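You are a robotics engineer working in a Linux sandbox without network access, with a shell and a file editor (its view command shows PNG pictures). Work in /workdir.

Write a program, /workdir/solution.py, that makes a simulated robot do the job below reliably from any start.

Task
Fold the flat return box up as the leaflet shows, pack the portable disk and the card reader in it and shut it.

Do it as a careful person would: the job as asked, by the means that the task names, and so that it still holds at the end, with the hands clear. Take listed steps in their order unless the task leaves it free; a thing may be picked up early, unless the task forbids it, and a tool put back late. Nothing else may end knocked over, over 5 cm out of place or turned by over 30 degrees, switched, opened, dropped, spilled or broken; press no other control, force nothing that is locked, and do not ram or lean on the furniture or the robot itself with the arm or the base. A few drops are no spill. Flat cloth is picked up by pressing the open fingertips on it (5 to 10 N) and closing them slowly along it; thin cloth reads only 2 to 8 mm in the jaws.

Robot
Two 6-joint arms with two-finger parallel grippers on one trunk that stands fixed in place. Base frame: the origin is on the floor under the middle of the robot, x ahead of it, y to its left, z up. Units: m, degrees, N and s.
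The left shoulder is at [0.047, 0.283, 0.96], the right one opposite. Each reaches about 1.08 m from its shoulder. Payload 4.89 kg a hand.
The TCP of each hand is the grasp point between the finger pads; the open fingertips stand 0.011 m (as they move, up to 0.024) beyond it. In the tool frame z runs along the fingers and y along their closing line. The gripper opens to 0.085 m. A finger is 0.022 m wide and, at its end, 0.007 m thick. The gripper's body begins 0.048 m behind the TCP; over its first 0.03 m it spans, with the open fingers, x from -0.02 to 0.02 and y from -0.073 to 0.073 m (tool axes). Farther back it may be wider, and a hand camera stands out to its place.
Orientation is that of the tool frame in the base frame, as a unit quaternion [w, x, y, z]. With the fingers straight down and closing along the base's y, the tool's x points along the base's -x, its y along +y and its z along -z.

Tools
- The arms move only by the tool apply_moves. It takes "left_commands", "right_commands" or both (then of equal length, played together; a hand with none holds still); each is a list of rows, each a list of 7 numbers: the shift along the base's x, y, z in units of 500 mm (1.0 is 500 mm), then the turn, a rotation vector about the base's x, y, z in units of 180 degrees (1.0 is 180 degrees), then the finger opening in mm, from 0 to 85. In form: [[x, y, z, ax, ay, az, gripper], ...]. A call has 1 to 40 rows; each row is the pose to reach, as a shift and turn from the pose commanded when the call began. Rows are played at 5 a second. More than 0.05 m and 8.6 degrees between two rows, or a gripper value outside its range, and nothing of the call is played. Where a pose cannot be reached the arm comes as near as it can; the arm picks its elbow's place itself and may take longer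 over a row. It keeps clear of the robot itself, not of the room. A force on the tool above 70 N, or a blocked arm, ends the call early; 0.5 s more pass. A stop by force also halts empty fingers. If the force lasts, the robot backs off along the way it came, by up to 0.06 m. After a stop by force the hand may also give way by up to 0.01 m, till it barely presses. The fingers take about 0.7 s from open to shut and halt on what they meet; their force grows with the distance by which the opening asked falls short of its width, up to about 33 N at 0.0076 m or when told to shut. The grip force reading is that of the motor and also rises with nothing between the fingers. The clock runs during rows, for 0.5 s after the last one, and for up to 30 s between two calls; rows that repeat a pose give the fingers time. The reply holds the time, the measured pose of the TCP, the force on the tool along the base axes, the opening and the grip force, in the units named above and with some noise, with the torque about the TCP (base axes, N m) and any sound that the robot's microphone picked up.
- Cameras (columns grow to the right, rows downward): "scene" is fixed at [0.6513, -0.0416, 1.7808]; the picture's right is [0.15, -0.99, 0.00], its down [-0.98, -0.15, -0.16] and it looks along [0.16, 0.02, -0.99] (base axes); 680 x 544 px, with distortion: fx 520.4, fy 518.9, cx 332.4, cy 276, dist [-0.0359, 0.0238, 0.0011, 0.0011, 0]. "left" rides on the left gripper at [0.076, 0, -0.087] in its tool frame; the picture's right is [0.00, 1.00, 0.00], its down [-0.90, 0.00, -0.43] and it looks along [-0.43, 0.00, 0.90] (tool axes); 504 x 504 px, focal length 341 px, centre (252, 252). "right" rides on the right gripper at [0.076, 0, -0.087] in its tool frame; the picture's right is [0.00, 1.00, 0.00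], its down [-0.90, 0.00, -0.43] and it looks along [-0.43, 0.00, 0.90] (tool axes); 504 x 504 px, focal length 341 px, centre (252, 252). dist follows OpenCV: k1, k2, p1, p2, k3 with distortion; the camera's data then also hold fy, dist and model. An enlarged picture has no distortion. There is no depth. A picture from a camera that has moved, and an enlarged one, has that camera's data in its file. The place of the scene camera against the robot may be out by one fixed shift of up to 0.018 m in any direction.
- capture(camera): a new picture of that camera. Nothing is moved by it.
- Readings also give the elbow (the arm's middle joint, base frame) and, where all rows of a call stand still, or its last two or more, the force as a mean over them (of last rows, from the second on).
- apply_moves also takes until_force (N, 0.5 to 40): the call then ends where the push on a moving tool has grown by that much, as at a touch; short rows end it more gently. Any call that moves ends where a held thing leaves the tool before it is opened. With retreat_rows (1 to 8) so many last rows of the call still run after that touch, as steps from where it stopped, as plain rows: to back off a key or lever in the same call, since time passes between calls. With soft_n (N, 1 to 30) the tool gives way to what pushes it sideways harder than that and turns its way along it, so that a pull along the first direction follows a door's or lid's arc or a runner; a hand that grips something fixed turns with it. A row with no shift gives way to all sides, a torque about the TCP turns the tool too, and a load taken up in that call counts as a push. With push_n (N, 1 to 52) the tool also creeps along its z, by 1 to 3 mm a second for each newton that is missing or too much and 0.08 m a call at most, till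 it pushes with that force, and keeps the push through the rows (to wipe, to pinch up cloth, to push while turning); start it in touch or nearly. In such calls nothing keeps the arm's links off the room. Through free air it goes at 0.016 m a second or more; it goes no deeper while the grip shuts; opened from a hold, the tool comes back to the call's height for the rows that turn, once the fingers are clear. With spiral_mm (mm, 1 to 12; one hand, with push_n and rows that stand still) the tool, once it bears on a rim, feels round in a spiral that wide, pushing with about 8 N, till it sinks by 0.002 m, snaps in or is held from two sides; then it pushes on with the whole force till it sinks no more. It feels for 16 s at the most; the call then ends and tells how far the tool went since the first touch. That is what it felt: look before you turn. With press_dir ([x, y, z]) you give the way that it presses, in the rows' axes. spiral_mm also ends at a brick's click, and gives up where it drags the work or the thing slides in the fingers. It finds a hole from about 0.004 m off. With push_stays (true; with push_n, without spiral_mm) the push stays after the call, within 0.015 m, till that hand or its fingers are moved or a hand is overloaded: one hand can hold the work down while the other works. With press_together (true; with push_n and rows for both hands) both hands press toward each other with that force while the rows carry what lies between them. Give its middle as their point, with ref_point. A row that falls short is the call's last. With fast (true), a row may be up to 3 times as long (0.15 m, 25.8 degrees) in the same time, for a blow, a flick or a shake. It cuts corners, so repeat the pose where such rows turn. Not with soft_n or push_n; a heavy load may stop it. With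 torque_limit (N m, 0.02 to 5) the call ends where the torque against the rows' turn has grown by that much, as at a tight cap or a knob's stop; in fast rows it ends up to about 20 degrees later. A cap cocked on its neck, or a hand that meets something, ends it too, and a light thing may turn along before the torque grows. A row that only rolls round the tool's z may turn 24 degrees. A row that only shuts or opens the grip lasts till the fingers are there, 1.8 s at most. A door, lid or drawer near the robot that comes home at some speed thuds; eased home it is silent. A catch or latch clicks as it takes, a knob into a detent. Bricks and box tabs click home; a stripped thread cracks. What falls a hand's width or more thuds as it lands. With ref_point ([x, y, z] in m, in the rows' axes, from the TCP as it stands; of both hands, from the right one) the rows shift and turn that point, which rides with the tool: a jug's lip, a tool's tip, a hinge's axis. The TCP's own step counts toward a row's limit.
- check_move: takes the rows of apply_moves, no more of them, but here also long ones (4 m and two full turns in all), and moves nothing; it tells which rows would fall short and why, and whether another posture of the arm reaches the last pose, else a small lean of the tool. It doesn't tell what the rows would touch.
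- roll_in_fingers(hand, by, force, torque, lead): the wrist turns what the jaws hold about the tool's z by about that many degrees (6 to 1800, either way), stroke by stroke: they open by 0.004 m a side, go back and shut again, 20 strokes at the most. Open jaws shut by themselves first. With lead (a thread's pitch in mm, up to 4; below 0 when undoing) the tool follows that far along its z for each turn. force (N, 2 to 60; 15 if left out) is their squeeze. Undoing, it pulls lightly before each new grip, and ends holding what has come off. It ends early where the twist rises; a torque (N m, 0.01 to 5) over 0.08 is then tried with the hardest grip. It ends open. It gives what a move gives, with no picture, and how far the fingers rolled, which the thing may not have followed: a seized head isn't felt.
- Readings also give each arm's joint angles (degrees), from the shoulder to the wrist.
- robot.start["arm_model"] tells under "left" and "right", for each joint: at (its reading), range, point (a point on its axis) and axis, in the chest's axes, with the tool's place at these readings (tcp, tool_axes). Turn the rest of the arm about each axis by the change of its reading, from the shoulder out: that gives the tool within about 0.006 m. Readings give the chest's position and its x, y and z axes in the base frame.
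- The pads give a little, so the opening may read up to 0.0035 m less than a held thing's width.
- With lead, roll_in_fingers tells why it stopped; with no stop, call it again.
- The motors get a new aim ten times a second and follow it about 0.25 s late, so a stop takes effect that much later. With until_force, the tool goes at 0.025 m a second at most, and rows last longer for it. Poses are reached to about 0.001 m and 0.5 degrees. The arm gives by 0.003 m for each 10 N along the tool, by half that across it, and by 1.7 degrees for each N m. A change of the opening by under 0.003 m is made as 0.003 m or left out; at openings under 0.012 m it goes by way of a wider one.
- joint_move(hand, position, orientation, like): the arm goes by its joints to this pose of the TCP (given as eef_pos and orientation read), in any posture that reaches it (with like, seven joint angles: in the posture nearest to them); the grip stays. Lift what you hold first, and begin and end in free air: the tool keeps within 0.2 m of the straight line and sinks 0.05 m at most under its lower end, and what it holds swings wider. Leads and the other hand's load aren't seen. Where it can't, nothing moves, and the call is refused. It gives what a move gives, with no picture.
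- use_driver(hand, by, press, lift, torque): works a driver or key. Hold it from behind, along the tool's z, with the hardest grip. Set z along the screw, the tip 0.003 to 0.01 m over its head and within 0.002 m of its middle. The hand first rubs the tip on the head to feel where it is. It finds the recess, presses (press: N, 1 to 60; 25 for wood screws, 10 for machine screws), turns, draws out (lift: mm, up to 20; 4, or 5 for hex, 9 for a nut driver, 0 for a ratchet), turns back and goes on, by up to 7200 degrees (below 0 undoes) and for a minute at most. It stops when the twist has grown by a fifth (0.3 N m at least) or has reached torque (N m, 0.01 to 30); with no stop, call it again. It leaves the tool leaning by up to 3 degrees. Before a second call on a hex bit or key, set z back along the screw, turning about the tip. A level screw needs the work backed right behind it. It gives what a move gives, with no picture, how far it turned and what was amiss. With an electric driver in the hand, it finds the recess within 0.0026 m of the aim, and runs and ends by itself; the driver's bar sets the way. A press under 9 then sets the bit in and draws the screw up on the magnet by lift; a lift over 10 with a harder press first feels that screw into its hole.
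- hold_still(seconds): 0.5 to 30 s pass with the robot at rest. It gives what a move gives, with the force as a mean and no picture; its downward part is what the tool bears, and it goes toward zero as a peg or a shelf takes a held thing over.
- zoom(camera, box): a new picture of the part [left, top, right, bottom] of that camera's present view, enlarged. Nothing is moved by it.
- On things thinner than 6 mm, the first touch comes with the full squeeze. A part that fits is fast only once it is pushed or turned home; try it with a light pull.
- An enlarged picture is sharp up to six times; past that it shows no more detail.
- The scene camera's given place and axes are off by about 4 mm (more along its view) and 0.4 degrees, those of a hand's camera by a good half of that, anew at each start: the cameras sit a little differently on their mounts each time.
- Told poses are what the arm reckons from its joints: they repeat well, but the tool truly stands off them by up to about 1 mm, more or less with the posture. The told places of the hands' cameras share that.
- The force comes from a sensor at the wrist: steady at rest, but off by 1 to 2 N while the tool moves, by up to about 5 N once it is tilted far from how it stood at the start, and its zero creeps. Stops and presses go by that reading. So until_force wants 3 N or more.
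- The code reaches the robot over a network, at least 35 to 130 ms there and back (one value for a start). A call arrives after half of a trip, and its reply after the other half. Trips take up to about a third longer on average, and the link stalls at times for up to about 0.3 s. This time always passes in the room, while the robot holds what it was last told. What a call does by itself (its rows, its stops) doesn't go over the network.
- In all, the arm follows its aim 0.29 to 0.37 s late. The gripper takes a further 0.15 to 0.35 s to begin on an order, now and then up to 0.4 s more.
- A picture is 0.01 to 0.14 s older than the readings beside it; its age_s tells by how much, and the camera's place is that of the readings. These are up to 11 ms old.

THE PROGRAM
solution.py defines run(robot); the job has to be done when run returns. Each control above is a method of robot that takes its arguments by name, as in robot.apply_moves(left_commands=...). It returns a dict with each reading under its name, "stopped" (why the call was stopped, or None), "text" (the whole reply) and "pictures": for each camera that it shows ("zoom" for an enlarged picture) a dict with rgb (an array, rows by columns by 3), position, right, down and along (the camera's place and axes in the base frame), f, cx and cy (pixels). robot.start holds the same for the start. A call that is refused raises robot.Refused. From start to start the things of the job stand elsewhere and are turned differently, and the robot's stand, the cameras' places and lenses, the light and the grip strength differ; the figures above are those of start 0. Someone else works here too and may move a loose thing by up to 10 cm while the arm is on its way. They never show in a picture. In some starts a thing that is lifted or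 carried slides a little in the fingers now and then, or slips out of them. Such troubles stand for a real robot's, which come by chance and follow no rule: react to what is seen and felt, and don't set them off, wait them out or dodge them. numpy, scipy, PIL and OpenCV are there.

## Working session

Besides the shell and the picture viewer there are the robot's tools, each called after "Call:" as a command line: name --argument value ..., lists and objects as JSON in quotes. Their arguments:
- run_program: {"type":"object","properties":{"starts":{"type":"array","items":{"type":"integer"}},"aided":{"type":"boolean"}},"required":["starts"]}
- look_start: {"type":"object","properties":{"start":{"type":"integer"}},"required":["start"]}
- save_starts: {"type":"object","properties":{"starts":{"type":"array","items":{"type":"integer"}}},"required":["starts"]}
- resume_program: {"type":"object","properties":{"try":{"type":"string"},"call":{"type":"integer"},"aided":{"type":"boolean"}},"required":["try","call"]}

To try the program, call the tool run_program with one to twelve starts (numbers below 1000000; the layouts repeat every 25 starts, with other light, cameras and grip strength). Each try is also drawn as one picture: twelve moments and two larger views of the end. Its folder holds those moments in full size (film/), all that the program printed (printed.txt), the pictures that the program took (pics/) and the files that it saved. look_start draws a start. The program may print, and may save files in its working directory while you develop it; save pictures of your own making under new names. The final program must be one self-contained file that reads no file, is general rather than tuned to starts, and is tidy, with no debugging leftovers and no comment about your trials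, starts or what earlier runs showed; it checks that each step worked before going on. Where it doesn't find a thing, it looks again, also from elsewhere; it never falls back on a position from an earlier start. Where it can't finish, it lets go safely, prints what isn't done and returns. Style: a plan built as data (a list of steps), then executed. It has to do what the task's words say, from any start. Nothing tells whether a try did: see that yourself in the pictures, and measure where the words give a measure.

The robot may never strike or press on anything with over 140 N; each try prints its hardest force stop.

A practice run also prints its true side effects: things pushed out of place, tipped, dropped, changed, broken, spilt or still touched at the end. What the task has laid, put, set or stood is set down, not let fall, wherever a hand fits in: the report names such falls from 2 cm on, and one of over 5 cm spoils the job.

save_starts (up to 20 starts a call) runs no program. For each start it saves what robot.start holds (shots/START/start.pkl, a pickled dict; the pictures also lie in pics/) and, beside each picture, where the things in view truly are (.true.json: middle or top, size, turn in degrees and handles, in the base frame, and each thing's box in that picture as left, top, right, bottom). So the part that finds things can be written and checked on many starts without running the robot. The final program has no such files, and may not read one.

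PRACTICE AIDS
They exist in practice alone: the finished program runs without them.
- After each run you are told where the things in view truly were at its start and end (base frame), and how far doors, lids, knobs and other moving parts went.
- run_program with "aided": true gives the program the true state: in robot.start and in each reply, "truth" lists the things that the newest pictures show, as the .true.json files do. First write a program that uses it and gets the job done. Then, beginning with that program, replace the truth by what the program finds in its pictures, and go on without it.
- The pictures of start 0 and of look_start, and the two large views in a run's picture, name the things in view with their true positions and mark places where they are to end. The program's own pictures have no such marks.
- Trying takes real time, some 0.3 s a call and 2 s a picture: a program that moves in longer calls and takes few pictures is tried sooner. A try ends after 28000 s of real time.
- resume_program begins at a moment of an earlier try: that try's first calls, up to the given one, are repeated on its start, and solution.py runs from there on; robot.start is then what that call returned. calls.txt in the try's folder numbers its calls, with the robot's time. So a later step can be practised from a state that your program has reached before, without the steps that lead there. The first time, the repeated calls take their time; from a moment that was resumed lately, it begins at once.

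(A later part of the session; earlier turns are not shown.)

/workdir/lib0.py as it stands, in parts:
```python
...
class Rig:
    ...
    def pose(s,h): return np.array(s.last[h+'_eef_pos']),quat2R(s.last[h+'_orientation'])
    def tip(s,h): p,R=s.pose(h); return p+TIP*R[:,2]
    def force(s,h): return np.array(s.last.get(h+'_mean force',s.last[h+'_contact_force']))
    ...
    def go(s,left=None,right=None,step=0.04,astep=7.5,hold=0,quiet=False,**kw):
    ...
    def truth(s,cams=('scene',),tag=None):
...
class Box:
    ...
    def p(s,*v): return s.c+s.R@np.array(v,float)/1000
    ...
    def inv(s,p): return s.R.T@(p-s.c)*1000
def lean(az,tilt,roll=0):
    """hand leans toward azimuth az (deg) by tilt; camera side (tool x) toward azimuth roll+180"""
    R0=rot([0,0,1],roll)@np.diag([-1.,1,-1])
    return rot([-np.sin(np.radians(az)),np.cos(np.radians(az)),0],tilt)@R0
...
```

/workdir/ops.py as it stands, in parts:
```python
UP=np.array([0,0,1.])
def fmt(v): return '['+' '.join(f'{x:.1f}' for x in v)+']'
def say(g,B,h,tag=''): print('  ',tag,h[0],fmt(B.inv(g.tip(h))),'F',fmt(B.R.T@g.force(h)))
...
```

Call:
resume_program --try "015_start0" --call 84 --aided true

```text
start 0: the program ran to its end; ended at 223 s after 40 calls; force stops 0; side effects: return box is still touched; picture: runs/016_start0/film.png
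truly, at the start (base frame, m): flat return box middle [0.817, 0.13, 0.741], turned -15.0 degrees; portable disk middle [0.735, -0.142, 0.748], turned -48.0 degrees; flat return box inside top [0.817, 0.131, 0.743], turned -15.0 degrees; card reader middle [0.958, -0.103, 0.748], turned 65.0 degrees; flat return box left back ear middle [0.728, 0.259, 0.741], turned to 0.0 degrees (shut 90.0, open 0.0); flat return box left side middle [0.702, 0.16, 0.741], turned to -0.0 degrees (shut 90.0, open 0.0); flat return box left front ear middle [0.676, 0.06, 0.741], turned to -0.0 degrees (shut 90.0, open 0.0); flat return box left lid wing middle [0.765, 0.355, 0.741], turned to 0.0 degrees (shut 90.0, open 0.0); flat return box back wall middle [0.843, 0.229, 0.741], turned to -0.0 degrees (shut 90.0, open 0.0); flat return box lid middle [0.868, 0.324, 0.741], turned to 0.0 degrees (shut 90.0, open 0.0); flat return box front wall middle [0.79, 0.03, 0.741], turned to -0.0 degrees (shut 90.0, open 0.0); flat return box wall top middle [0.783, 0.001, 0.741], turned to -0.0 degrees (shut 90.0, open 0.0); flat return box inner wall middle [0.775, -0.028, 0.741], turned to -0.0 degrees (shut 90.0, open 0.0); flat return box lid flap middle [0.891, 0.415, 0.741], turned to 0.0 degrees (shut 90.0, open 0.0); flat return box right back ear middle [0.957, 0.199, 0.741], turned to 0.0 degrees (shut 90.0, open 0.0); flat return box right side middle [0.931, 0.1, 0.741], turned to -0.0 degrees (shut 90.0, open 0.0)
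truly, at the end (base frame, m): flat return box middle [0.762, 0.221, 0.741], turned 0.0 degrees; portable disk middle [0.735, -0.142, 0.748], turned -48.0 degrees; flat return box inside top [0.762, 0.222, 0.743], turned 0.0 degrees; card reader middle [0.958, -0.103, 0.748], turned 65.0 degrees; flat return box back wall middle [0.762, 0.324, 0.741], turned to 0.3 degrees (shut 90.0, open 0.0); flat return box left back ear middle [0.693, 0.298, 0.774], turned to 81.6 degrees (shut 90.0, open 0.0); flat return box right back ear middle [0.835, 0.298, 0.776], turned to 81.5 degrees (shut 90.0, open 0.0); flat return box left side middle [0.665, 0.22, 0.767], turned to 76.6 degrees (shut 90.0, open 0.0); flat return box right side middle [0.863, 0.221, 0.767], turned to 70.1 degrees (shut 90.0, open 0.0); flat return box lid middle [0.762, 0.422, 0.742], turned to -0.2 degrees (shut 90.0, open 0.0); flat return box left front ear middle [0.693, 0.143, 0.774], turned to 81.5 degrees (shut 90.0, open 0.0); flat return box right front ear middle [0.836, 0.143, 0.776], turned to 79.8 degrees (shut 90.0, open 0.0); flat return box front wall middle [0.763, 0.117, 0.742], turned to 0.7 degrees (shut 90.0, open 0.0); flat return box wall top middle [0.763, 0.087, 0.742], turned to -0.7 degrees (shut 90.0, open 0.0); flat return box left lid wing middle [0.654, 0.425, 0.742], turned to 0.0 degrees (shut 90.0, open 0.0); flat return box inner wall middle [0.763, 0.058, 0.742], turned to -0.5 degrees (shut 90.0, open 0.0)
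truly, parts that move: flat return box left back ear turns from 90 (shut) to 0 (open) degrees: 0 at the start, -10.3 to 155.3 on the way, 81.6 at the end; flat return box left side turns from 90 (shut) to 0 (open) degrees: -0 at the start, -0 to 91.8 on the way, 76.6 at the end; flat return box left front ear turns from 90 (shut) to 0 (open) degrees: -0 at the start, -10.4 to 155.4 on the way, 81.5 at the end; flat return box left lid wing turns from 90 (shut) to 0 (open) degrees: 0 at the start, 0 to 0 on the way, 0 at the end; flat return box back wall turns from 90 (shut) to 0 (open) degrees: -0 at the start, -0 to 0.3 on the way, 0.3 at the end; flat return box lid turns from 90 (shut) to 0 (open) degrees: 0 at the start, -0.2 to 0 on the way, -0.2 at the end; flat return box front wall turns from 90 (shut) to 0 (open) degrees: -0 at the start, -0 to 12.6 on the way, 0.7 at the end; flat return box wall top turns from 90 (shut) to 0 (open) degrees: -0 at the start, -0.7 to 10 on the way, -0.7 at the end
   z -0.2 edge 1 8.6 cmd [-10.0 -195.4 0.2] r [-10.2 -198.1 0.2] F [-1.5 -8.3 1.2]
   lifted r [-10.2 -189.0 41.5] F [0.1 -5.3 0.1]
T None [0.762, 0.22, 0.741] 0.0 0 {'iw': -0.6, 'lbe': 81.7, 'wt': -0.7, 'rbe': 81.5, 'fw': 0.8, 'ls': 76.6, 'rs': 70.1, 'lfe': 81.6, 'rfe': 79.9}
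   at 25 r [-10.1 -186.5 35.5] F [-0.1 -0.1 -0.4]
T a25 [0.762, 0.221, 0.741] 0.0 0 {'iw': -0.6, 'lbe': 81.6, 'rbe': 81.5, 'wt': -0.7, 'fw': 0.8, 'ls': 76.6, 'rs': 70.1, 'lfe': 81.6, 'rfe': 79.9}
   at 40 r [-10.3 -172.4 59.9] F [-0.0 -0.0 -0.0]
T a40 [0.762, 0.221, 0.741] 0.0 0 {'lbe': 81.6, 'rbe': 81.5, 'iw': -0.6, 'wt': -0.7, 'fw': 0.8, 'ls': 76.6, 'rs': 70.1, 'lfe': 81.6, 'rfe': 79.8}
   at 60 r [-10.3 -144.5 85.2] F [0.2 -0.3 -0.0]
T a60 [0.762, 0.221, 0.741] 0.0 0 {'lbe': 81.6, 'rbe': 81.5, 'wt': -0.7, 'iw': -0.6, 'ls': 76.6, 'fw': 0.8, 'lfe': 81.6, 'rs': 70.1, 'rfe': 79.8}
   at 90 r [-10.6 -89.2 100.8] F [0.2 -0.3 0.1]
T a90 [0.762, 0.221, 0.741] 0.0 0 {'lbe': 81.6, 'rbe': 81.5, 'lfe': 81.6, 'ls': 76.6, 'rs': 70.1, 'rfe': 79.8, 'fw': 0.8, 'wt': -0.7}
   roll 30 r [-10.3 -63.0 98.0] F [0.1 0.6 -0.3]
T b30 [0.762, 0.221, 0.741] 0.0 0 {'lbe': 81.6, 'rbe': 81.5, 'lfe': 81.6, 'ls': 76.6, 'rs': 70.1, 'rfe': 79.8, 'fw': 0.8, 'wt': -0.7}
   roll 60 r [-10.6 -39.5 80.8] F [0.5 1.1 0.1]
T b60 [0.762, 0.221, 0.741] 0.0 0 {'lbe': 81.6, 'rbe': 81.5, 'lfe': 81.6, 'rfe': 79.8, 'ls': 76.6, 'fw': 0.8, 'rs': 70.1, 'wt': -0.7}
   roll 90 r [-9.8 -31.7 62.3] F [0.6 1.2 0.5]
T b90 [0.762, 0.221, 0.741] 0.0 0 {'lbe': 81.6, 'rbe': 81.5, 'lfe': 81.6, 'rfe': 79.8, 'fw': 0.8, 'ls': 76.6, 'rs': 70.1, 'wt': -0.7}
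   roll 120 r [-9.7 -32.4 44.7] F [0.6 1.2 -0.0]
T b120 [0.762, 0.221, 0.741] 0.0 0 {'lbe': 81.6, 'rbe': 81.5, 'lfe': 81.6, 'fw': 0.8, 'rfe': 79.8, 'ls': 76.6, 'wt': -0.7, 'rs': 70.1}
   roll 140 r [-10.2 -36.7 32.5] F [0.6 1.1 0.1]
T b140 [0.762, 0.221, 0.741] 0.0 0 {'lfe': 81.5, 'lbe': 81.6, 'rbe': 81.5, 'fw': 0.7, 'rfe': 79.8, 'ls': 76.6, 'wt': -0.7, 'rs': 70.1}
T c [0.762, 0.221, 0.741] 0.0 0 {'lbe': 81.6, 'rbe': 81.5, 'ls': 76.6, 'rs': 70.1, 'lfe': 81.5, 'rfe': 79.8, 'fw': 0.7, 'wt': -0.7}
```

```bash
cd /workdir && ls && cat lib0.py && cat ops.py && cat e1.py
```

```text
e1.py
geo0.py
gp.py
lib0.py
mont.py
ops.py
pics
rect.py
runs
shots
solution.py
start0
tab.py
top.py
top_.py
v
import numpy as np, cv2
from scipy.spatial.transform import Rotation as Rot
from PIL import Image
np.set_printoptions(precision=1,suppress=True,linewidth=200)
HANDS=('left','right')
def unit(v): v=np.asarray(v,float); return v/np.linalg.norm(v)
def rot(axis,deg): return Rot.from_rotvec(unit(axis)*np.radians(deg)).as_matrix()
def frame(z,xh):
    z=unit(z); x=unit(np.asarray(xh,float)-z*np.dot(z,xh)); return np.column_stack([x,np.cross(z,x),z])
def quat2R(q): return Rot.from_quat([q[1],q[2],q[3],q[0]]).as_matrix()
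class Arm:
    def __init__(s,m,chest):
        k=[0,1,3,4,5,6]
        s.at=np.array(m['at'])[k]; s.rng=np.array(m['range'])[k]; s.pt=np.array(m['point'])[k]+chest
        s.ax=np.array([unit(m['axis'][i]) for i in k]); s.tcp=np.array(m['tcp'])+chest; s.R=np.array(m['tool_axes']).T
    def fk(s,q):
        R=np.eye(3); t=np.zeros(3); P=[];A=[]
        Rs=Rot.from_rotvec(s.ax*np.radians(q-s.at)[:,None]).as_matrix()
        for i in range(6):
            P.append(R@s.pt[i]+t); A.append(R@s.ax[i])
            t=t+R@(s.pt[i]-Rs[i]@s.pt[i]); R=R@Rs[i]
        return R@s.tcp+t,R@s.R,np.array(P),np.array(A)
    def ik(s,p,R,q,n=40):
        q=np.array(q,float)
        for _ in range(n):
            pp,RR,P,A=s.fk(q)
            e=np.r_[p-pp,0.3*Rot.from_matrix(R@RR.T).as_rotvec()]
            if np.linalg.norm(e)<2e-4: return q,True
            J=np.vstack([np.cross(A,pp-P).T,0.3*A.T])
            d=np.degrees(J.T@np.linalg.solve(J@J.T+1e-4*np.eye(6),e))
            q=np.clip(q+d*min(1,20/np.abs(d).max()),s.rng[:,0],s.rng[:,1])
        return q,False
TIP=0.024
class Rig:
    def __init__(s,robot):
        s.r=robot; s.last=robot.start; s.n=0
        s.grip={h:min(85.,robot.start[h+'_finger_gap']*1000) for h in HANDS}
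        s.grip={h:(0 if g<2 else g) for h,g in s.grip.items()}
        s.cmd={h:s.pose(h) for h in HANDS}
    def pose(s,h): return np.array(s.last[h+'_eef_pos']),quat2R(s.last[h+'_orientation'])
    def tip(s,h): p,R=s.pose(h); return p+TIP*R[:,2]
    def force(s,h): return np.array(s.last.get(h+'_mean force',s.last[h+'_contact_force']))
    def rows(s,h,way,step,astep):
        p,R=s.cmd[h]; t=p+TIP*R[:,2]; g=s.grip[h]; out=[]
        for w in way:
            t2=np.array(w[0],float) if w[0] is not None else t; R2=w[1] if len(w)>1 and w[1] is not None else R; g2=w[2] if len(w)>2 else g
            rv=Rot.from_matrix(R2@R.T).as_rotvec()
            n=max(1,int(np.ceil(np.linalg.norm(t2-t)/step)),int(np.ceil(np.degrees(np.linalg.norm(rv))/astep)))
            for k in range(1,n+1):
                Rk=Rot.from_rotvec(rv*k/n).as_matrix()@R
                out.append((t+(t2-t)*k/n-TIP*Rk[:,2],Rk,g2))
            t,R,g=t2,R2,g2
        return out
    def go(s,left=None,right=None,step=0.04,astep=7.5,hold=0,quiet=False,**kw):
        rows={h:s.rows(h,w,step,astep) for h,w in (('left',left),('right',right)) if w}
        n=max(len(v) for v in rows.values())+hold
        for v in rows.values(): v+= [v[-1]]*(n-len(v))
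        base=s.cmd
        for i in range(0,n,40):
            cmd={}
            for h,v in rows.items():
                p0,R0=base[h]
                cmd[h+'_commands']=[[*((p-p0)/0.5).tolist(),*(Rot.from_matrix(R@R0.T).as_rotvec()/np.pi).tolist(),float(g)] for p,R,g in v[i:i+40]]
                base[h]=v[min(i+39,n-1)][:2]; s.grip[h]=v[min(i+39,n-1)][2]
            s.last=s.r.apply_moves(**cmd,**kw)
            if s.last['stopped']:
                
                if 'as much as was asked' not in s.last['stopped']: print('  stopped:',s.last['stopped'][:150])
                break
        for h,v in rows.items():
            if s.last['stopped'] or 'push_n' in kw: s.cmd[h]=s.pose(h)
            e=np.linalg.norm(s.pose(h)[0]-v[-1][0])
            if e>0.006 and not s.last['stopped'] and not quiet and not kw: print('  short',h,round(e*1000,1), [l for l in s.last['text'].split('\n') if not l.startswith(('left_','right_','chest','clock','left joints','right joints'))])
            if e>0.02 and not s.last['stopped'] and not kw: raise RuntimeError('short')
        for k in s.last:
            if 'sound' in k or 'heard' in k: print('  ',k,s.last[k])
        return s.last
    def truth(s,cams=('scene',),tag=None):
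        T={}
        for c in cams:
            r=s.r.capture(camera=c)
            tr=r['truth']
            for t in (tr['things'] if isinstance(tr,dict) else tr): T[t['name'].replace('flat return box','').strip()]=t
            if tag: Image.fromarray(r['pictures'][c]['rgb']).save(f'{tag}_{c}.png')
        s.T=T
        print('T',tag,T.get('',{}).get('centre'),T.get('',{}).get('yaw'),T.get('',{}).get('tilt'),{''.join(w[0] for w in k.split())+('' if len(k)>3 else 'id'):t['now'] for k,t in T.items() if 'now' in t and abs(t['now'])>0.5})
        return T
    def snap(s,tag,box=(130,130,430,370)):
        r=s.r.zoom(camera='scene',box=list(box)); Image.fromarray(r['pictures']['zoom']['rgb']).save(f'{tag}.png')
class Box:
    def __init__(s,x,y,yaw): s.c=np.array([x,y,0.74]); s.R=rot([0,0,1],yaw)
    def p(s,*v): return s.c+s.R@np.array(v,float)/1000
    def d(s,*v): return s.R@np.array(v,float)
    def inv(s,p): return s.R.T@(p-s.c)*1000
def lean(az,tilt,roll=0):
    """hand leans toward azimuth az (deg) by tilt; camera side (tool x) toward azimuth roll+180"""
    R0=rot([0,0,1],roll)@np.diag([-1.,1,-1])
    return rot([-np.sin(np.radians(az)),np.cos(np.radians(az)),0],tilt)@R0
PIV={'back wall':(0,76.5),'front wall':(0,-76.5),'left side':(-91.5,0),'right side':(91.5,0),'':(0,0),'inside':(0,1.6)}
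FLAT={'lid':(0,129.4),'lid flap':(0,272.5),'left lid wing':(-87,201.3),'right lid wing':(87,201.3)}
def truebox(T):
    A=[];Bp=[]
    flat=all(abs(T[k]['now'])<1 for k in('back wall','lid') if k in T) and 'back wall' in T and 'lid' in T
    for k,v in {**PIV,**(FLAT if flat else {})}.items():
        if k in T: A.append(v); Bp.append((T[k].get('pivot') or T[k].get('centre') or T[k]['top'])[:2])
    A=np.array(A)/1000; Bp=np.array(Bp); a=A-A.mean(0); b=Bp-Bp.mean(0)
    yaw=np.degrees(np.arctan2((a[:,0]*b[:,1]-a[:,1]*b[:,0]).sum(),(a*b).sum()))
    c=Bp.mean(0)-rot([0,0,1],yaw)[:2,:2]@A.mean(0)
    print('   box',np.round(c*1000,1),round(yaw,1))
    return Box(c[0],c[1],yaw)
UP=np.array([0,0,1.])
def fmt(v): return '['+' '.join(f'{x:.1f}' for x in v)+']'
def say(g,B,h,tag=''): print('  ',tag,h[0],fmt(B.inv(g.tip(h))),'F',fmt(B.R.T@g.force(h)))
def hold(g,B,h,xy,az,tilt=40,force=16,z0=3):
    R=B.R@lean(az,tilt,az); zt=z0+11*np.sin(np.radians(tilt))
    g.go(**{h:[(B.p(*xy,130),R,0),(B.p(*xy,zt+3),R,0)]})
    g.go(**{h:[(None,None,0)]},hold=11,push_n=force,push_stays=True,press_dir=[0,0,-1])
    say(g,B,h,'hold')
def release(g,h,dz=0.13):
    g.cmd[h]=g.pose(h)
    g.go(**{h:[(g.tip(h)+UP*dz,)]},quiet=True); g.cmd[h]=g.pose(h)
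def pry(g,B,h,hinge,out,width,R,top=35,load=13,z=None):
    hinge=np.r_[hinge,1.5]; out=np.r_[out,0.]
    s=hinge+out*(width+11+4); s[2]=0
    g.go(**{h:[(B.p(*s+UP*120),R,0),(B.p(*s+UP*4),R,0)]},hold=1); g.cmd[h]=g.pose(h)
    if z is None:
        g.go(**{h:[(B.p(*s-UP*4),R,0)]},until_force=3,step=0.0015)
        z=B.inv(g.tip(h))[2]
    s[2]=z+0.4
    g.go(**{h:[(B.p(*s),R,0)]},hold=2); f0=g.force(h)
    d=5.5
    for i in range(10):
        s=s-out*d
        g.go(**{h:[(B.p(*s),R,0)]},hold=2,step=0.002)
        n=(g.force(h)-f0)@B.d(*out)
        if n>load-1.2: break
        d=2.5 if n<1.5 else (load-n)/2.6
    say(g,B,h,f'z {z:.1f} edge {i} {n:.1f} cmd {fmt(s)}')
    pre=n/2.8; w=width-pre
    arc=lambda a: s-out*(w*(1-np.cos(np.radians(a))))+UP*w*np.sin(np.radians(a))
    g.go(**{h:[(B.p(*arc(a)),R,0) for a in np.arange(3,top+1,3.2)]},hold=2)
    say(g,B,h,'lifted')
    if (g.force(h)-f0)@B.d(*out)<2.5: raise RuntimeError('missed')
    s=s+out*(pre+4)
    g.go(**{h:[(B.p(*arc(top)+out*(pre+2)-UP*3),R,0),(B.p(*s+UP*10),R,0),(B.p(*s+UP*1.5),R,0)]},step=0.01)
    return z
def fold(g,B,h,hinge,out,width,top,R,rr=None,marks=(),a0=14):
    hinge=np.r_[hinge,1.5]; out=np.r_[out,0.]; rr=rr or width-11
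    def at(r,a,off=0):
        a=np.radians(a); return hinge+out*(r*np.cos(a)+off*np.sin(a)+11)+UP*(r*np.sin(a)-off*np.cos(a))
    def face(a): return at(width,a,1.5)-UP*(width-rr)-out*np.interp(a,[30,60],[2.5,0])
    b=a0
    for m in (25,40,60,90):
        g.go(**{h:[(B.p(*face(a)),R,0) for a in np.linspace(b,m,int((m-b)/6)+2)]},step=0.01,hold=2); b=m
        say(g,B,h,f'at {m}')
    for m in list(marks)+[top]:
        g.go(**{h:[(B.p(*at(rr,a,1.5)),R,0) for a in np.linspace(b,m,int((m-b)/7)+2)[1:]]},step=0.01,hold=2)
        say(g,B,h,f'at {m}'); b=m
    g.go(**{h:[(B.p(*at(rr,a,1.5)),R,0) for a in np.arange(top-10,75,-12)]+[(B.p(*at(rr,80,1.5)+UP*80),R,0)]},step=0.02)
def lift_fold(g,B,h,hinge,out,width,top,R,marks=(),load=13):
    pry(g,B,h,hinge,out,width,R,load=load); fold(g,B,h,hinge,out,width,top,R,marks=marks)
def hold2(g,B,h,xy,R,force=25):
    zt=3+11*abs(R[2,0])+6*abs(R[2,1])
    g.go(**{h:[(B.p(*xy,140),R,0),(B.p(*xy,zt+3),R,0)]})
    g.go(**{h:[(None,None,0)]},hold=11,push_n=force,push_stays=True,press_dir=[0,0,-1])
    say(g,B,h,'hold')
def ear(g,B,h,sx,sy,side,top,R,z=22,l=44,start=-25):
    zc=z+12
    hinge=np.array([sx*(91.5+zc*np.cos(np.radians(side))),sy*73.2,z])
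    def at(a):
        a=np.radians(a); d=np.array([-sx*np.sin(a),sy*np.cos(a),0]); n=np.array([sx*np.cos(a),sy*np.sin(a),0])
        m=R.T@B.d(*n); k=np.hypot(m[0],m[1])
        return hinge+d*l+n*(1.5+max(11*abs(m[0])+6*abs(m[1]),7*abs(m[0])+12*abs(m[1])))
    g.go(**{h:[(B.p(*at(start)*[1,1,0]+UP*100),R,0),(B.p(*at(start)),R,0)]})
    b=start
    for m in (45,90,top):
        g.go(**{h:[(B.p(*at(a)),R,0) for a in np.linspace(b,m,int((m-b)/9)+2)[1:]]},hold=2); b=m
        say(g,B,h,f'ear {m}')
    g.truth((h,),None)
    g.go(**{h:[(B.p(*at(a)),R,0) for a in np.arange(top-12,70,-15)]+[(B.p(*at(70)*[1,1,0]+UP*100),R,0)]})
def support(B,R,n):
    m=R.T@B.d(*n); return 11*abs(m[0])+6*abs(m[1])
def run(robot):
    robot.start=robot.hold_still(seconds=0.5)
    g=Rig(robot); B=Box(0.7617,0.2204,0.3); h='right'
    R=B.R@lean(0,0,90); X=-10
    pry(g,B,h,(X,-76.5),(0,-1),111.7,R,top=22,load=8)
    g.truth(('right',),None)
    hinge=np.array([X,-76.5,1.5]); out=np.array([0,-1.,0]); width=111.7
    def face(a):
        a=np.radians(a); return hinge+out*(width*np.cos(a)+1.5*np.sin(a)+11)+UP*(width*np.sin(a)-1.5*np.cos(a)-12)
    b=8
    for m in (25,40,60,90):
        g.go(**{h:[(B.p(*(face(a)-out*np.interp(a,[30,60],[2.5,0]))),R,0) for a in np.linspace(b,m,int((m-b)/4)+2)]},step=0.01,hold=2); b=m
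        say(g,B,h,f'at {m}'); g.truth(('right','left'),f'a{m}')
    piv=np.array([X,-74,56.]); b=0
    for m in (30,60,90,120,140):
        way=[]
        for a in np.linspace(b,m,5)[1:]:
            Ra=B.R@lean(-90,min(20,a/3),90); a=np.radians(a); d=np.array([0,np.sin(a),np.cos(a)]); n=np.array([0,-np.cos(a),np.sin(a)])
            way.append((B.p(*(piv+d*42+n*(2.5+support(B,Ra,n)))),Ra,0))
        g.go(right=way,hold=2); b=m
        say(g,B,h,f'roll {m}'); g.truth(('right','left'),f'b{m}')
    g.go(right=[(B.p(X,-70,90),),(B.p(X,-140,160),)],step=0.015)
    g.truth(('scene','right','left'),'c')
```

```bash
cd /workdir && ls runs v && cat mont.py && cat top_.py && cat tab.py && cat runs/015_start0/calls.txt | tail -50
```

```text
runs:
003_start0
004_start0
005_start0
006_start0
007_start0
008_start0
009_start0
010_start0
011_start0
012_start0
013_start0
014_start0
015_start0
016_start0

v:
g.png
m0.png
m1.png
m2.png
rect.png
top.png
z.png
import sys,glob
from PIL import Image
d=sorted(glob.glob('runs/*'))[-1] if sys.argv[1]=='-' else glob.glob(f'runs/{sys.argv[1]}*')[0]
fs=[f for a in sys.argv[2:] for f in sorted(glob.glob(f'{d}/{a}.png'))]
n=min(3,len(fs)) if len(fs)!=4 else 2; H=460
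ims=[Image.open(f).convert('RGB') for f in fs]; ims=[i.resize((i.width*H//i.height,H),Image.LANCZOS) for i in ims]
w=max(i.width for i in ims)
W=Image.new('RGB',(w*n,H*((len(fs)+n-1)//n)))
for k,i in enumerate(ims): W.paste(i,(k%n*w,k//n*H))
W.save('v/m.png'); print([f.split('/')[-1] for f in fs])
import json,pickle,numpy as np,cv2
def proj(d,P):
    Q=P-d['position']; z=Q@d['along']; x=Q@d['right']/z; y=Q@d['down']/z
    if 'dist' in d:
        k1,k2,p1,p2,k3=d['dist']; r=x*x+y*y; s=1+k1*r+k2*r*r+k3*r**3
        x,y=x*s+2*p1*x*y+p2*(r+2*x*x),y*s+p1*(r+2*y*y)+2*p2*x*y
    return x*d['f']+d['cx'],y*d.get('fy',d['f'])+d['cy']
xs=np.arange(1.3,0.5,-0.003); ys=np.arange(0.7,-0.5,-0.003)
import json,pickle,numpy as np
for s in range(25):
    T={}
    for c in ['scene','left','right']:
        for t in json.load(open(f'shots/{s}/pics/000_{c}.true.json'))['things']: T[t['name']]=t
    d=pickle.load(open(f'shots/{s}/start.pkl','rb'))
    b=T['flat return box']
    f=lambda n:(T[n]['centre'][:2],T[n]['yaw']) if n in T else None
    p=d['pictures']['scene']
    print(s,b['centre'],b['yaw'],f('portable disk'),f('card reader'),d['left_eef_pos'],d['right_eef_pos'],p['position'],p['f'],d['pictures']['left']['f'],p.get('model'), len(T))
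35 80.9 s apply_moves
36 82.5 s apply_moves
37 85.9 s apply_moves
38 87.7 s apply_moves
39 89.5 s apply_moves
40 91.5 s apply_moves
41 93.7 s apply_moves
42 96.3 s apply_moves
43 98.7 s apply_moves
44 100.3 s apply_moves
45 101.9 s apply_moves
46 104.7 s apply_moves
47 104.8 s capture
48 105.4 s capture
49 105.9 s capture
50 107.0 s hold_still
51 108.9 s apply_moves
52 111.7 s apply_moves
53 114.1 s apply_moves
54 116.9 s apply_moves
55 117.0 s capture
56 119.2 s apply_moves
57 121.4 s apply_moves
58 124.2 s apply_moves
59 126.6 s apply_moves
60 129.4 s apply_moves
61 129.6 s capture
62 131.8 s apply_moves
63 133.4 s apply_moves
64 137.2 s apply_moves
65 137.3 s capture
66 137.9 s capture
67 141.7 s apply_moves
68 144.9 s apply_moves
69 148.5 s apply_moves
70 151.3 s apply_moves
71 153.7 s apply_moves
72 156.5 s apply_moves
73 156.6 s capture
74 158.8 s apply_moves
75 161.0 s apply_moves
76 163.8 s apply_moves
77 166.2 s apply_moves
78 169.0 s apply_moves
79 169.2 s capture
80 171.4 s apply_moves
81 174.8 s apply_moves
82 174.9 s capture
83 175.5 s capture
84 176.0 s capture
```

View /workdir/start0/pics/000_scene.png

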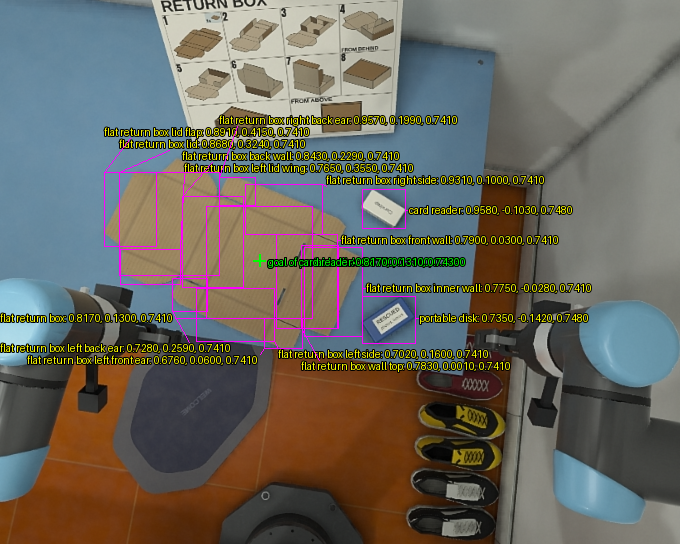

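```bash
cd /workdir && ls runs/003_start0 runs/003_start0/pics runs/016_start0 && python3 -c "
import json
for t in json.load(open('shots/0/pics/000_scene.true.json'))['things']: print({k:v for k,v in t.items() if k!='box'})
"
```

```text
runs/003_start0:
calls.txt
film
film.png
pics
printed.txt
solution.py
z1.png
z2.png
z3.png
z4.png
z5.png
z6.png

runs/003_start0/pics:
000_left.json
000_left.png
000_right.json
000_right.png
000_scene.json
000_scene.png
001_zoom.json
001_zoom.png
002_zoom.json
002_zoom.png
003_zoom.json
003_zoom.png
004_zoom.json
004_zoom.png
005_zoom.json
005_zoom.png
006_zoom.json
006_zoom.png

runs/016_start0:
a25_left.png
a25_right.png
a40_left.png
a40_right.png
a60_left.png
a60_right.png
a90_left.png
a90_right.png
b120_left.png
b120_right.png
b140_left.png
b140_right.png
b30_left.png
b30_right.png
b60_left.png
b60_right.png
b90_left.png
b90_right.png
c_left.png
c_right.png
c_scene.png
calls.txt
film
film.png
pics
printed.txt
solution.py
{'name': 'flat return box', 'centre': [0.817, 0.13, 0.741], 'size': [0.183, 0.153, 0.003], 'yaw': -15.0, 'tilt': 0, 'foot_top_z': [0.74, 0.743]}
{'name': 'portable disk', 'centre': [0.735, -0.142, 0.748], 'size': [0.096, 0.052, 0.016], 'yaw': -48.0, 'tilt': 0, 'foot_top_z': [0.74, 0.756]}
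{'name': 'flat return box inside', 'top': [0.817, 0.131, 0.743], 'size': [0.156, 0.116], 'yaw': -15.0}
{'name': 'card reader', 'centre': [0.958, -0.103, 0.748], 'size': [0.08, 0.044, 0.017], 'yaw': 65.0, 'tilt': 0, 'foot_top_z': [0.74, 0.757]}
{'name': 'flat return box left back ear', 'centre': [0.728, 0.259, 0.741], 'handles': [[0.744, 0.278, 0.741]], 'moves': 'turns', 'axis': [0.97, -0.25, 0.0], 'pivot': [0.72, 0.231, 0.741], 'now': 0.0, 'shut_open': [90.0, 0.0]}
{'name': 'flat return box left side', 'centre': [0.702, 0.16, 0.741], 'moves': 'turns', 'axis': [0.25, 0.97, 0.0], 'pivot': [0.728, 0.153, 0.741], 'now': -0.0, 'shut_open': [90.0, 0.0]}
{'name': 'flat return box left front ear', 'centre': [0.676, 0.06, 0.741], 'handles': [[0.681, 0.036, 0.741]], 'moves': 'turns', 'axis': [-0.97, 0.25, 0.0], 'pivot': [0.683, 0.089, 0.741], 'now': -0.0, 'shut_open': [90.0, 0.0]}
{'name': 'flat return box left lid wing', 'centre': [0.765, 0.355, 0.741], 'handles': [[0.752, 0.371, 0.741]], 'moves': 'turns', 'axis': [0.25, 0.97, 0.0], 'pivot': [0.784, 0.346, 0.741], 'now': 0.0, 'shut_open': [90.0, 0.0]}
{'name': 'flat return box back wall', 'centre': [0.843, 0.229, 0.741], 'moves': 'turns', 'axis': [0.97, -0.25, 0.0], 'pivot': [0.836, 0.204, 0.741], 'now': -0.0, 'shut_open': [90.0, 0.0]}
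{'name': 'flat return box lid', 'centre': [0.868, 0.324, 0.741], 'moves': 'turns', 'axis': [0.97, -0.25, 0.0], 'pivot': [0.849, 0.255, 0.741], 'now': 0.0, 'shut_open': [90.0, 0.0]}
{'name': 'flat return box front wall', 'centre': [0.79, 0.03, 0.741], 'moves': 'turns', 'axis': [-0.97, 0.25, 0.0], 'pivot': [0.797, 0.055, 0.741], 'now': -0.0, 'shut_open': [90.0, 0.0]}
{'name': 'flat return box wall top', 'centre': [0.783, 0.001, 0.741], 'moves': 'turns', 'axis': [-0.97, 0.25, 0.0], 'pivot': [0.784, 0.004, 0.741], 'now': -0.0, 'shut_open': [90.0, 0.0]}
{'name': 'flat return box inner wall', 'centre': [0.775, -0.028, 0.741], 'handles': [[0.771, -0.045, 0.741]], 'moves': 'turns', 'axis': [-0.97, 0.25, 0.0], 'pivot': [0.782, -0.002, 0.741], 'now': -0.0, 'shut_open': [90.0, 0.0]}
{'name': 'flat return box lid flap', 'centre': [0.891, 0.415, 0.741], 'handles': [[0.895, 0.429, 0.741]], 'moves': 'turns', 'axis': [0.97, -0.25, 0.0], 'pivot': [0.886, 0.393, 0.741], 'now': 0.0, 'shut_open': [90.0, 0.0]}
{'name': 'flat return box right back ear', 'centre': [0.957, 0.199, 0.741], 'handles': [[0.958, 0.222, 0.741]], 'moves': 'turns', 'axis': [0.97, -0.25, 0.0], 'pivot': [0.95, 0.17, 0.741], 'now': 0.0, 'shut_open': [90.0, 0.0]}
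{'name': 'flat return box right side', 'centre': [0.931, 0.1, 0.741], 'moves': 'turns', 'axis': [-0.25, -0.97, 0.0], 'pivot': [0.905, 0.106, 0.741], 'now': -0.0, 'shut_open': [90.0, 0.0]}
```

```bash
cd /workdir && python3 mont.py 003 z1 z2 z3 z4 z5 z6
```

```text
['z1.png', 'z2.png', 'z3.png', 'z4.png', 'z5.png', 'z6.png']
```

View /workdir/v/m.png

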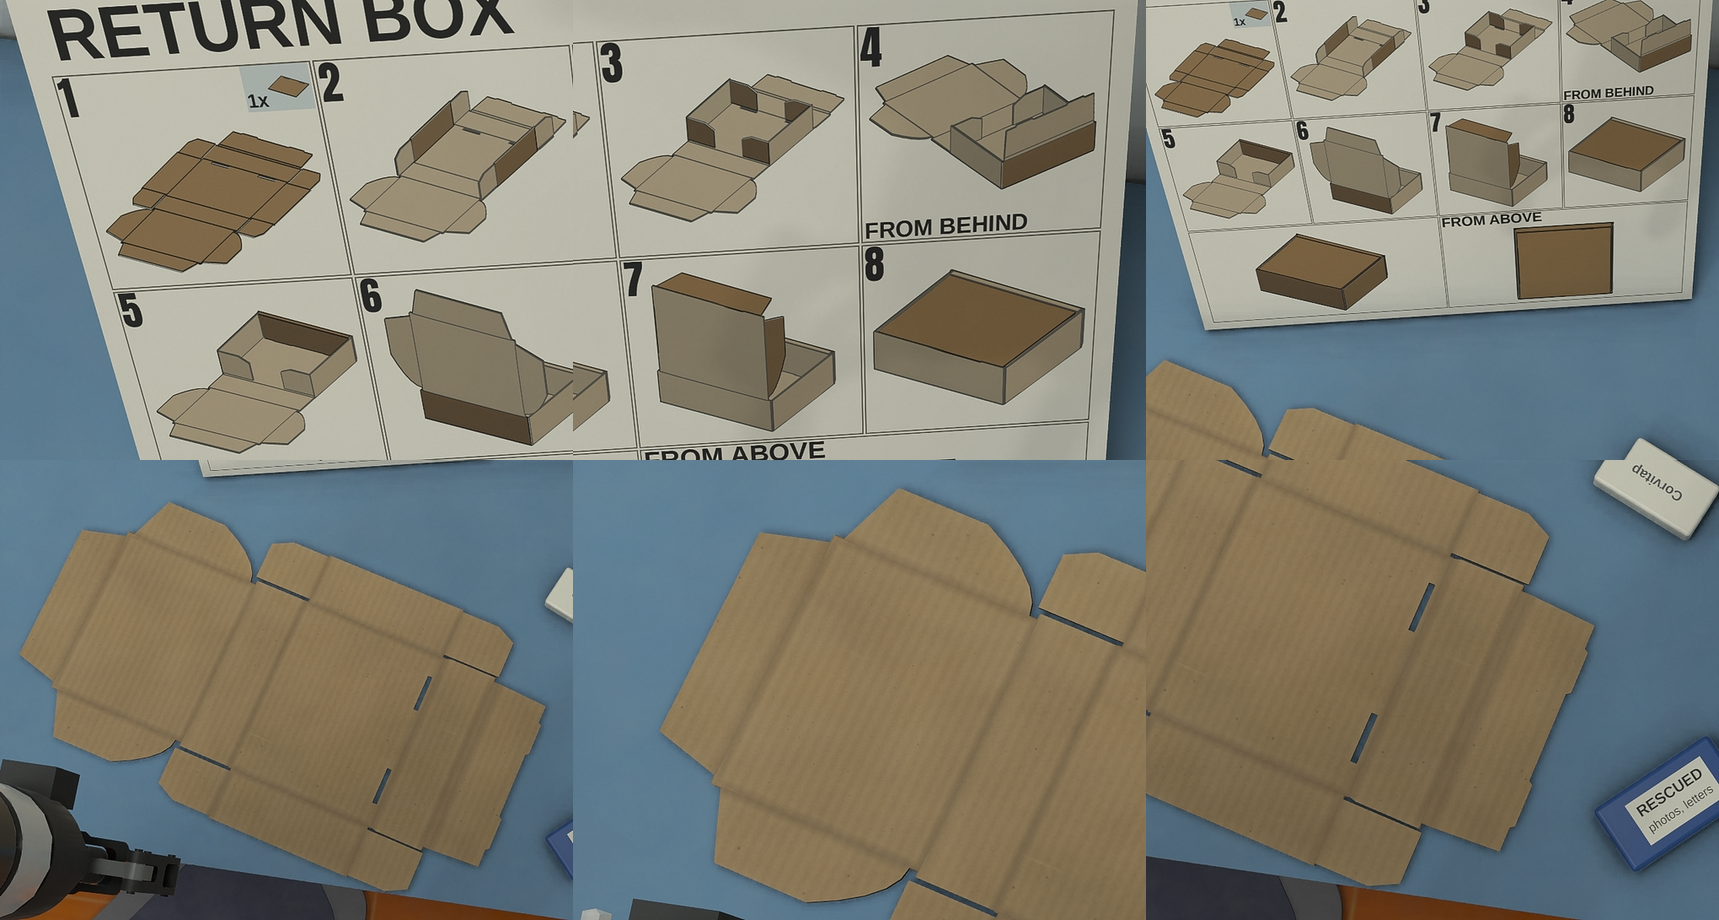

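```bash
cd /workdir && cat runs/016_start0/printed.txt | head -30; cat >> ops.py <<'EOF'
def engage(g,B,h,s,out,R,load,z=None):
    """s: point (box mm) just clear of the edge; touch table, load the edge"""
    s=np.array(s,float); s[2]=0
    g.go(**{h:[(B.p(*s+UP*100),R,0),(B.p(*s+UP*4),R,0)]},hold=1); g.cmd[h]=g.pose(h)
    if z is None:
        g.go(**{h:[(B.p(*s-UP*4),R,0)]},until_force=3,step=0.0015)
        z=B.inv(g.tip(h))[2]
    s[2]=z+0.4
    g.go(**{h:[(B.p(*s),R,0)]},hold=2); f0=g.force(h)
    d=5.5
    for i in range(10):
        s=s-out*d
        g.go(**{h:[(B.p(*s),R,0)]},hold=2,step=0.002)
        n=(g.force(h)-f0)@B.d(*out)
        if n>load-1.2: break
        d=2.5 if n<1.5 else (load-n)/2.6
    say(g,B,h,f'z {z:.1f} edge {i} {n:.1f} cmd {fmt(s)}')
    return s,f0,n
EOF
cat > e1.py <<'EOF'
def run(robot):
    robot.start=robot.hold_still(seconds=0.5)
    g=Rig(robot); B=Box(0.7617,0.2204,0.3); h='right'
    R=B.R@lean(0,0,90); X=-10; out=np.array([0,-1.,0]); hinge=np.array([X,-76.5,1.5])
    s,f0,n=engage(g,B,h,hinge+out*(111.7+15),out,R,9)
    r=(s-hinge)@out-11; z0=s[2]; b=0
    for m in (8,16,24,32,40,48,56,64,72,80,88):
        drop=np.interp(m,[48,72],[0,10])
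        at=lambda a: hinge*[1,1,0]+out*(11+r*np.cos(np.radians(a)))+UP*(z0+r*np.sin(np.radians(a))-np.interp(a,[48,72],[0,10]))
        g.go(right=[(B.p(*at(a)),R,0) for a in np.linspace(b,m,4)[1:]],hold=2); b=m
        f=B.R.T@(g.force(h)-f0); a=np.radians(m); rad=f@out*np.cos(a)+f[2]*np.sin(a); tan=f@out*np.sin(a)-f[2]*np.cos(a)
        say(g,B,h,f'a {m} r {r:.1f} rad {rad:.1f} tan {tan:.1f}')
        if m%16==0 or m==88: g.truth(('right','left'),f'a{m}')
        want=np.interp(m,[0,30,50],[8,5,2])
        r-=np.clip((want-rad)/2,-2,2.5) if m<50 else 0
        if tan<0.5 and rad<0.8: return
EOF
cat lib0.py ops.py e1.py > solution.py
```

```text
   z -0.2 edge 1 8.6 cmd [-10.0 -195.4 0.2] r [-10.2 -198.1 0.2] F [-1.5 -8.3 1.2]
   lifted r [-10.2 -189.0 41.5] F [0.1 -5.3 0.1]
T None [0.762, 0.22, 0.741] 0.0 0 {'iw': -0.6, 'lbe': 81.7, 'wt': -0.7, 'rbe': 81.5, 'fw': 0.8, 'ls': 76.6, 'rs': 70.1, 'lfe': 81.6, 'rfe': 79.9}
   at 25 r [-10.1 -186.5 35.5] F [-0.1 -0.1 -0.4]
T a25 [0.762, 0.221, 0.741] 0.0 0 {'iw': -0.6, 'lbe': 81.6, 'rbe': 81.5, 'wt': -0.7, 'fw': 0.8, 'ls': 76.6, 'rs': 70.1, 'lfe': 81.6, 'rfe': 79.9}
   at 40 r [-10.3 -172.4 59.9] F [-0.0 -0.0 -0.0]
T a40 [0.762, 0.221, 0.741] 0.0 0 {'lbe': 81.6, 'rbe': 81.5, 'iw': -0.6, 'wt': -0.7, 'fw': 0.8, 'ls': 76.6, 'rs': 70.1, 'lfe': 81.6, 'rfe': 79.8}
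   at 60 r [-10.3 -144.5 85.2] F [0.2 -0.3 -0.0]
T a60 [0.762, 0.221, 0.741] 0.0 0 {'lbe': 81.6, 'rbe': 81.5, 'wt': -0.7, 'iw': -0.6, 'ls': 76.6, 'fw': 0.8, 'lfe': 81.6, 'rs': 70.1, 'rfe': 79.8}
   at 90 r [-10.6 -89.2 100.8] F [0.2 -0.3 0.1]
T a90 [0.762, 0.221, 0.741] 0.0 0 {'lbe': 81.6, 'rbe': 81.5, 'lfe': 81.6, 'ls': 76.6, 'rs': 70.1, 'rfe': 79.8, 'fw': 0.8, 'wt': -0.7}
   roll 30 r [-10.3 -63.0 98.0] F [0.1 0.6 -0.3]
T b30 [0.762, 0.221, 0.741] 0.0 0 {'lbe': 81.6, 'rbe': 81.5, 'lfe': 81.6, 'ls': 76.6, 'rs': 70.1, 'rfe': 79.8, 'fw': 0.8, 'wt': -0.7}
   roll 60 r [-10.6 -39.5 80.8] F [0.5 1.1 0.1]
T b60 [0.762, 0.221, 0.741] 0.0 0 {'lbe': 81.6, 'rbe': 81.5, 'lfe': 81.6, 'rfe': 79.8, 'ls': 76.6, 'fw': 0.8, 'rs': 70.1, 'wt': -0.7}
   roll 90 r [-9.8 -31.7 62.3] F [0.6 1.2 0.5]
T b90 [0.762, 0.221, 0.741] 0.0 0 {'lbe': 81.6, 'rbe': 81.5, 'lfe': 81.6, 'rfe': 79.8, 'fw': 0.8, 'ls': 76.6, 'rs': 70.1, 'wt': -0.7}
   roll 120 r [-9.7 -32.4 44.7] F [0.6 1.2 -0.0]
T b120 [0.762, 0.221, 0.741] 0.0 0 {'lbe': 81.6, 'rbe': 81.5, 'lfe': 81.6, 'fw': 0.8, 'rfe': 79.8, 'ls': 76.6, 'wt': -0.7, 'rs': 70.1}
   roll 140 r [-10.2 -36.7 32.5] F [0.6 1.1 0.1]
T b140 [0.762, 0.221, 0.741] 0.0 0 {'lfe': 81.5, 'lbe': 81.6, 'rbe': 81.5, 'fw': 0.7, 'rfe': 79.8, 'ls': 76.6, 'wt': -0.7, 'rs': 70.1}
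T c [0.762, 0.221, 0.741] 0.0 0 {'lbe': 81.6, 'rbe': 81.5, 'ls': 76.6, 'rs': 70.1, 'lfe': 81.5, 'rfe': 79.8, 'fw': 0.7, 'wt': -0.7}
```

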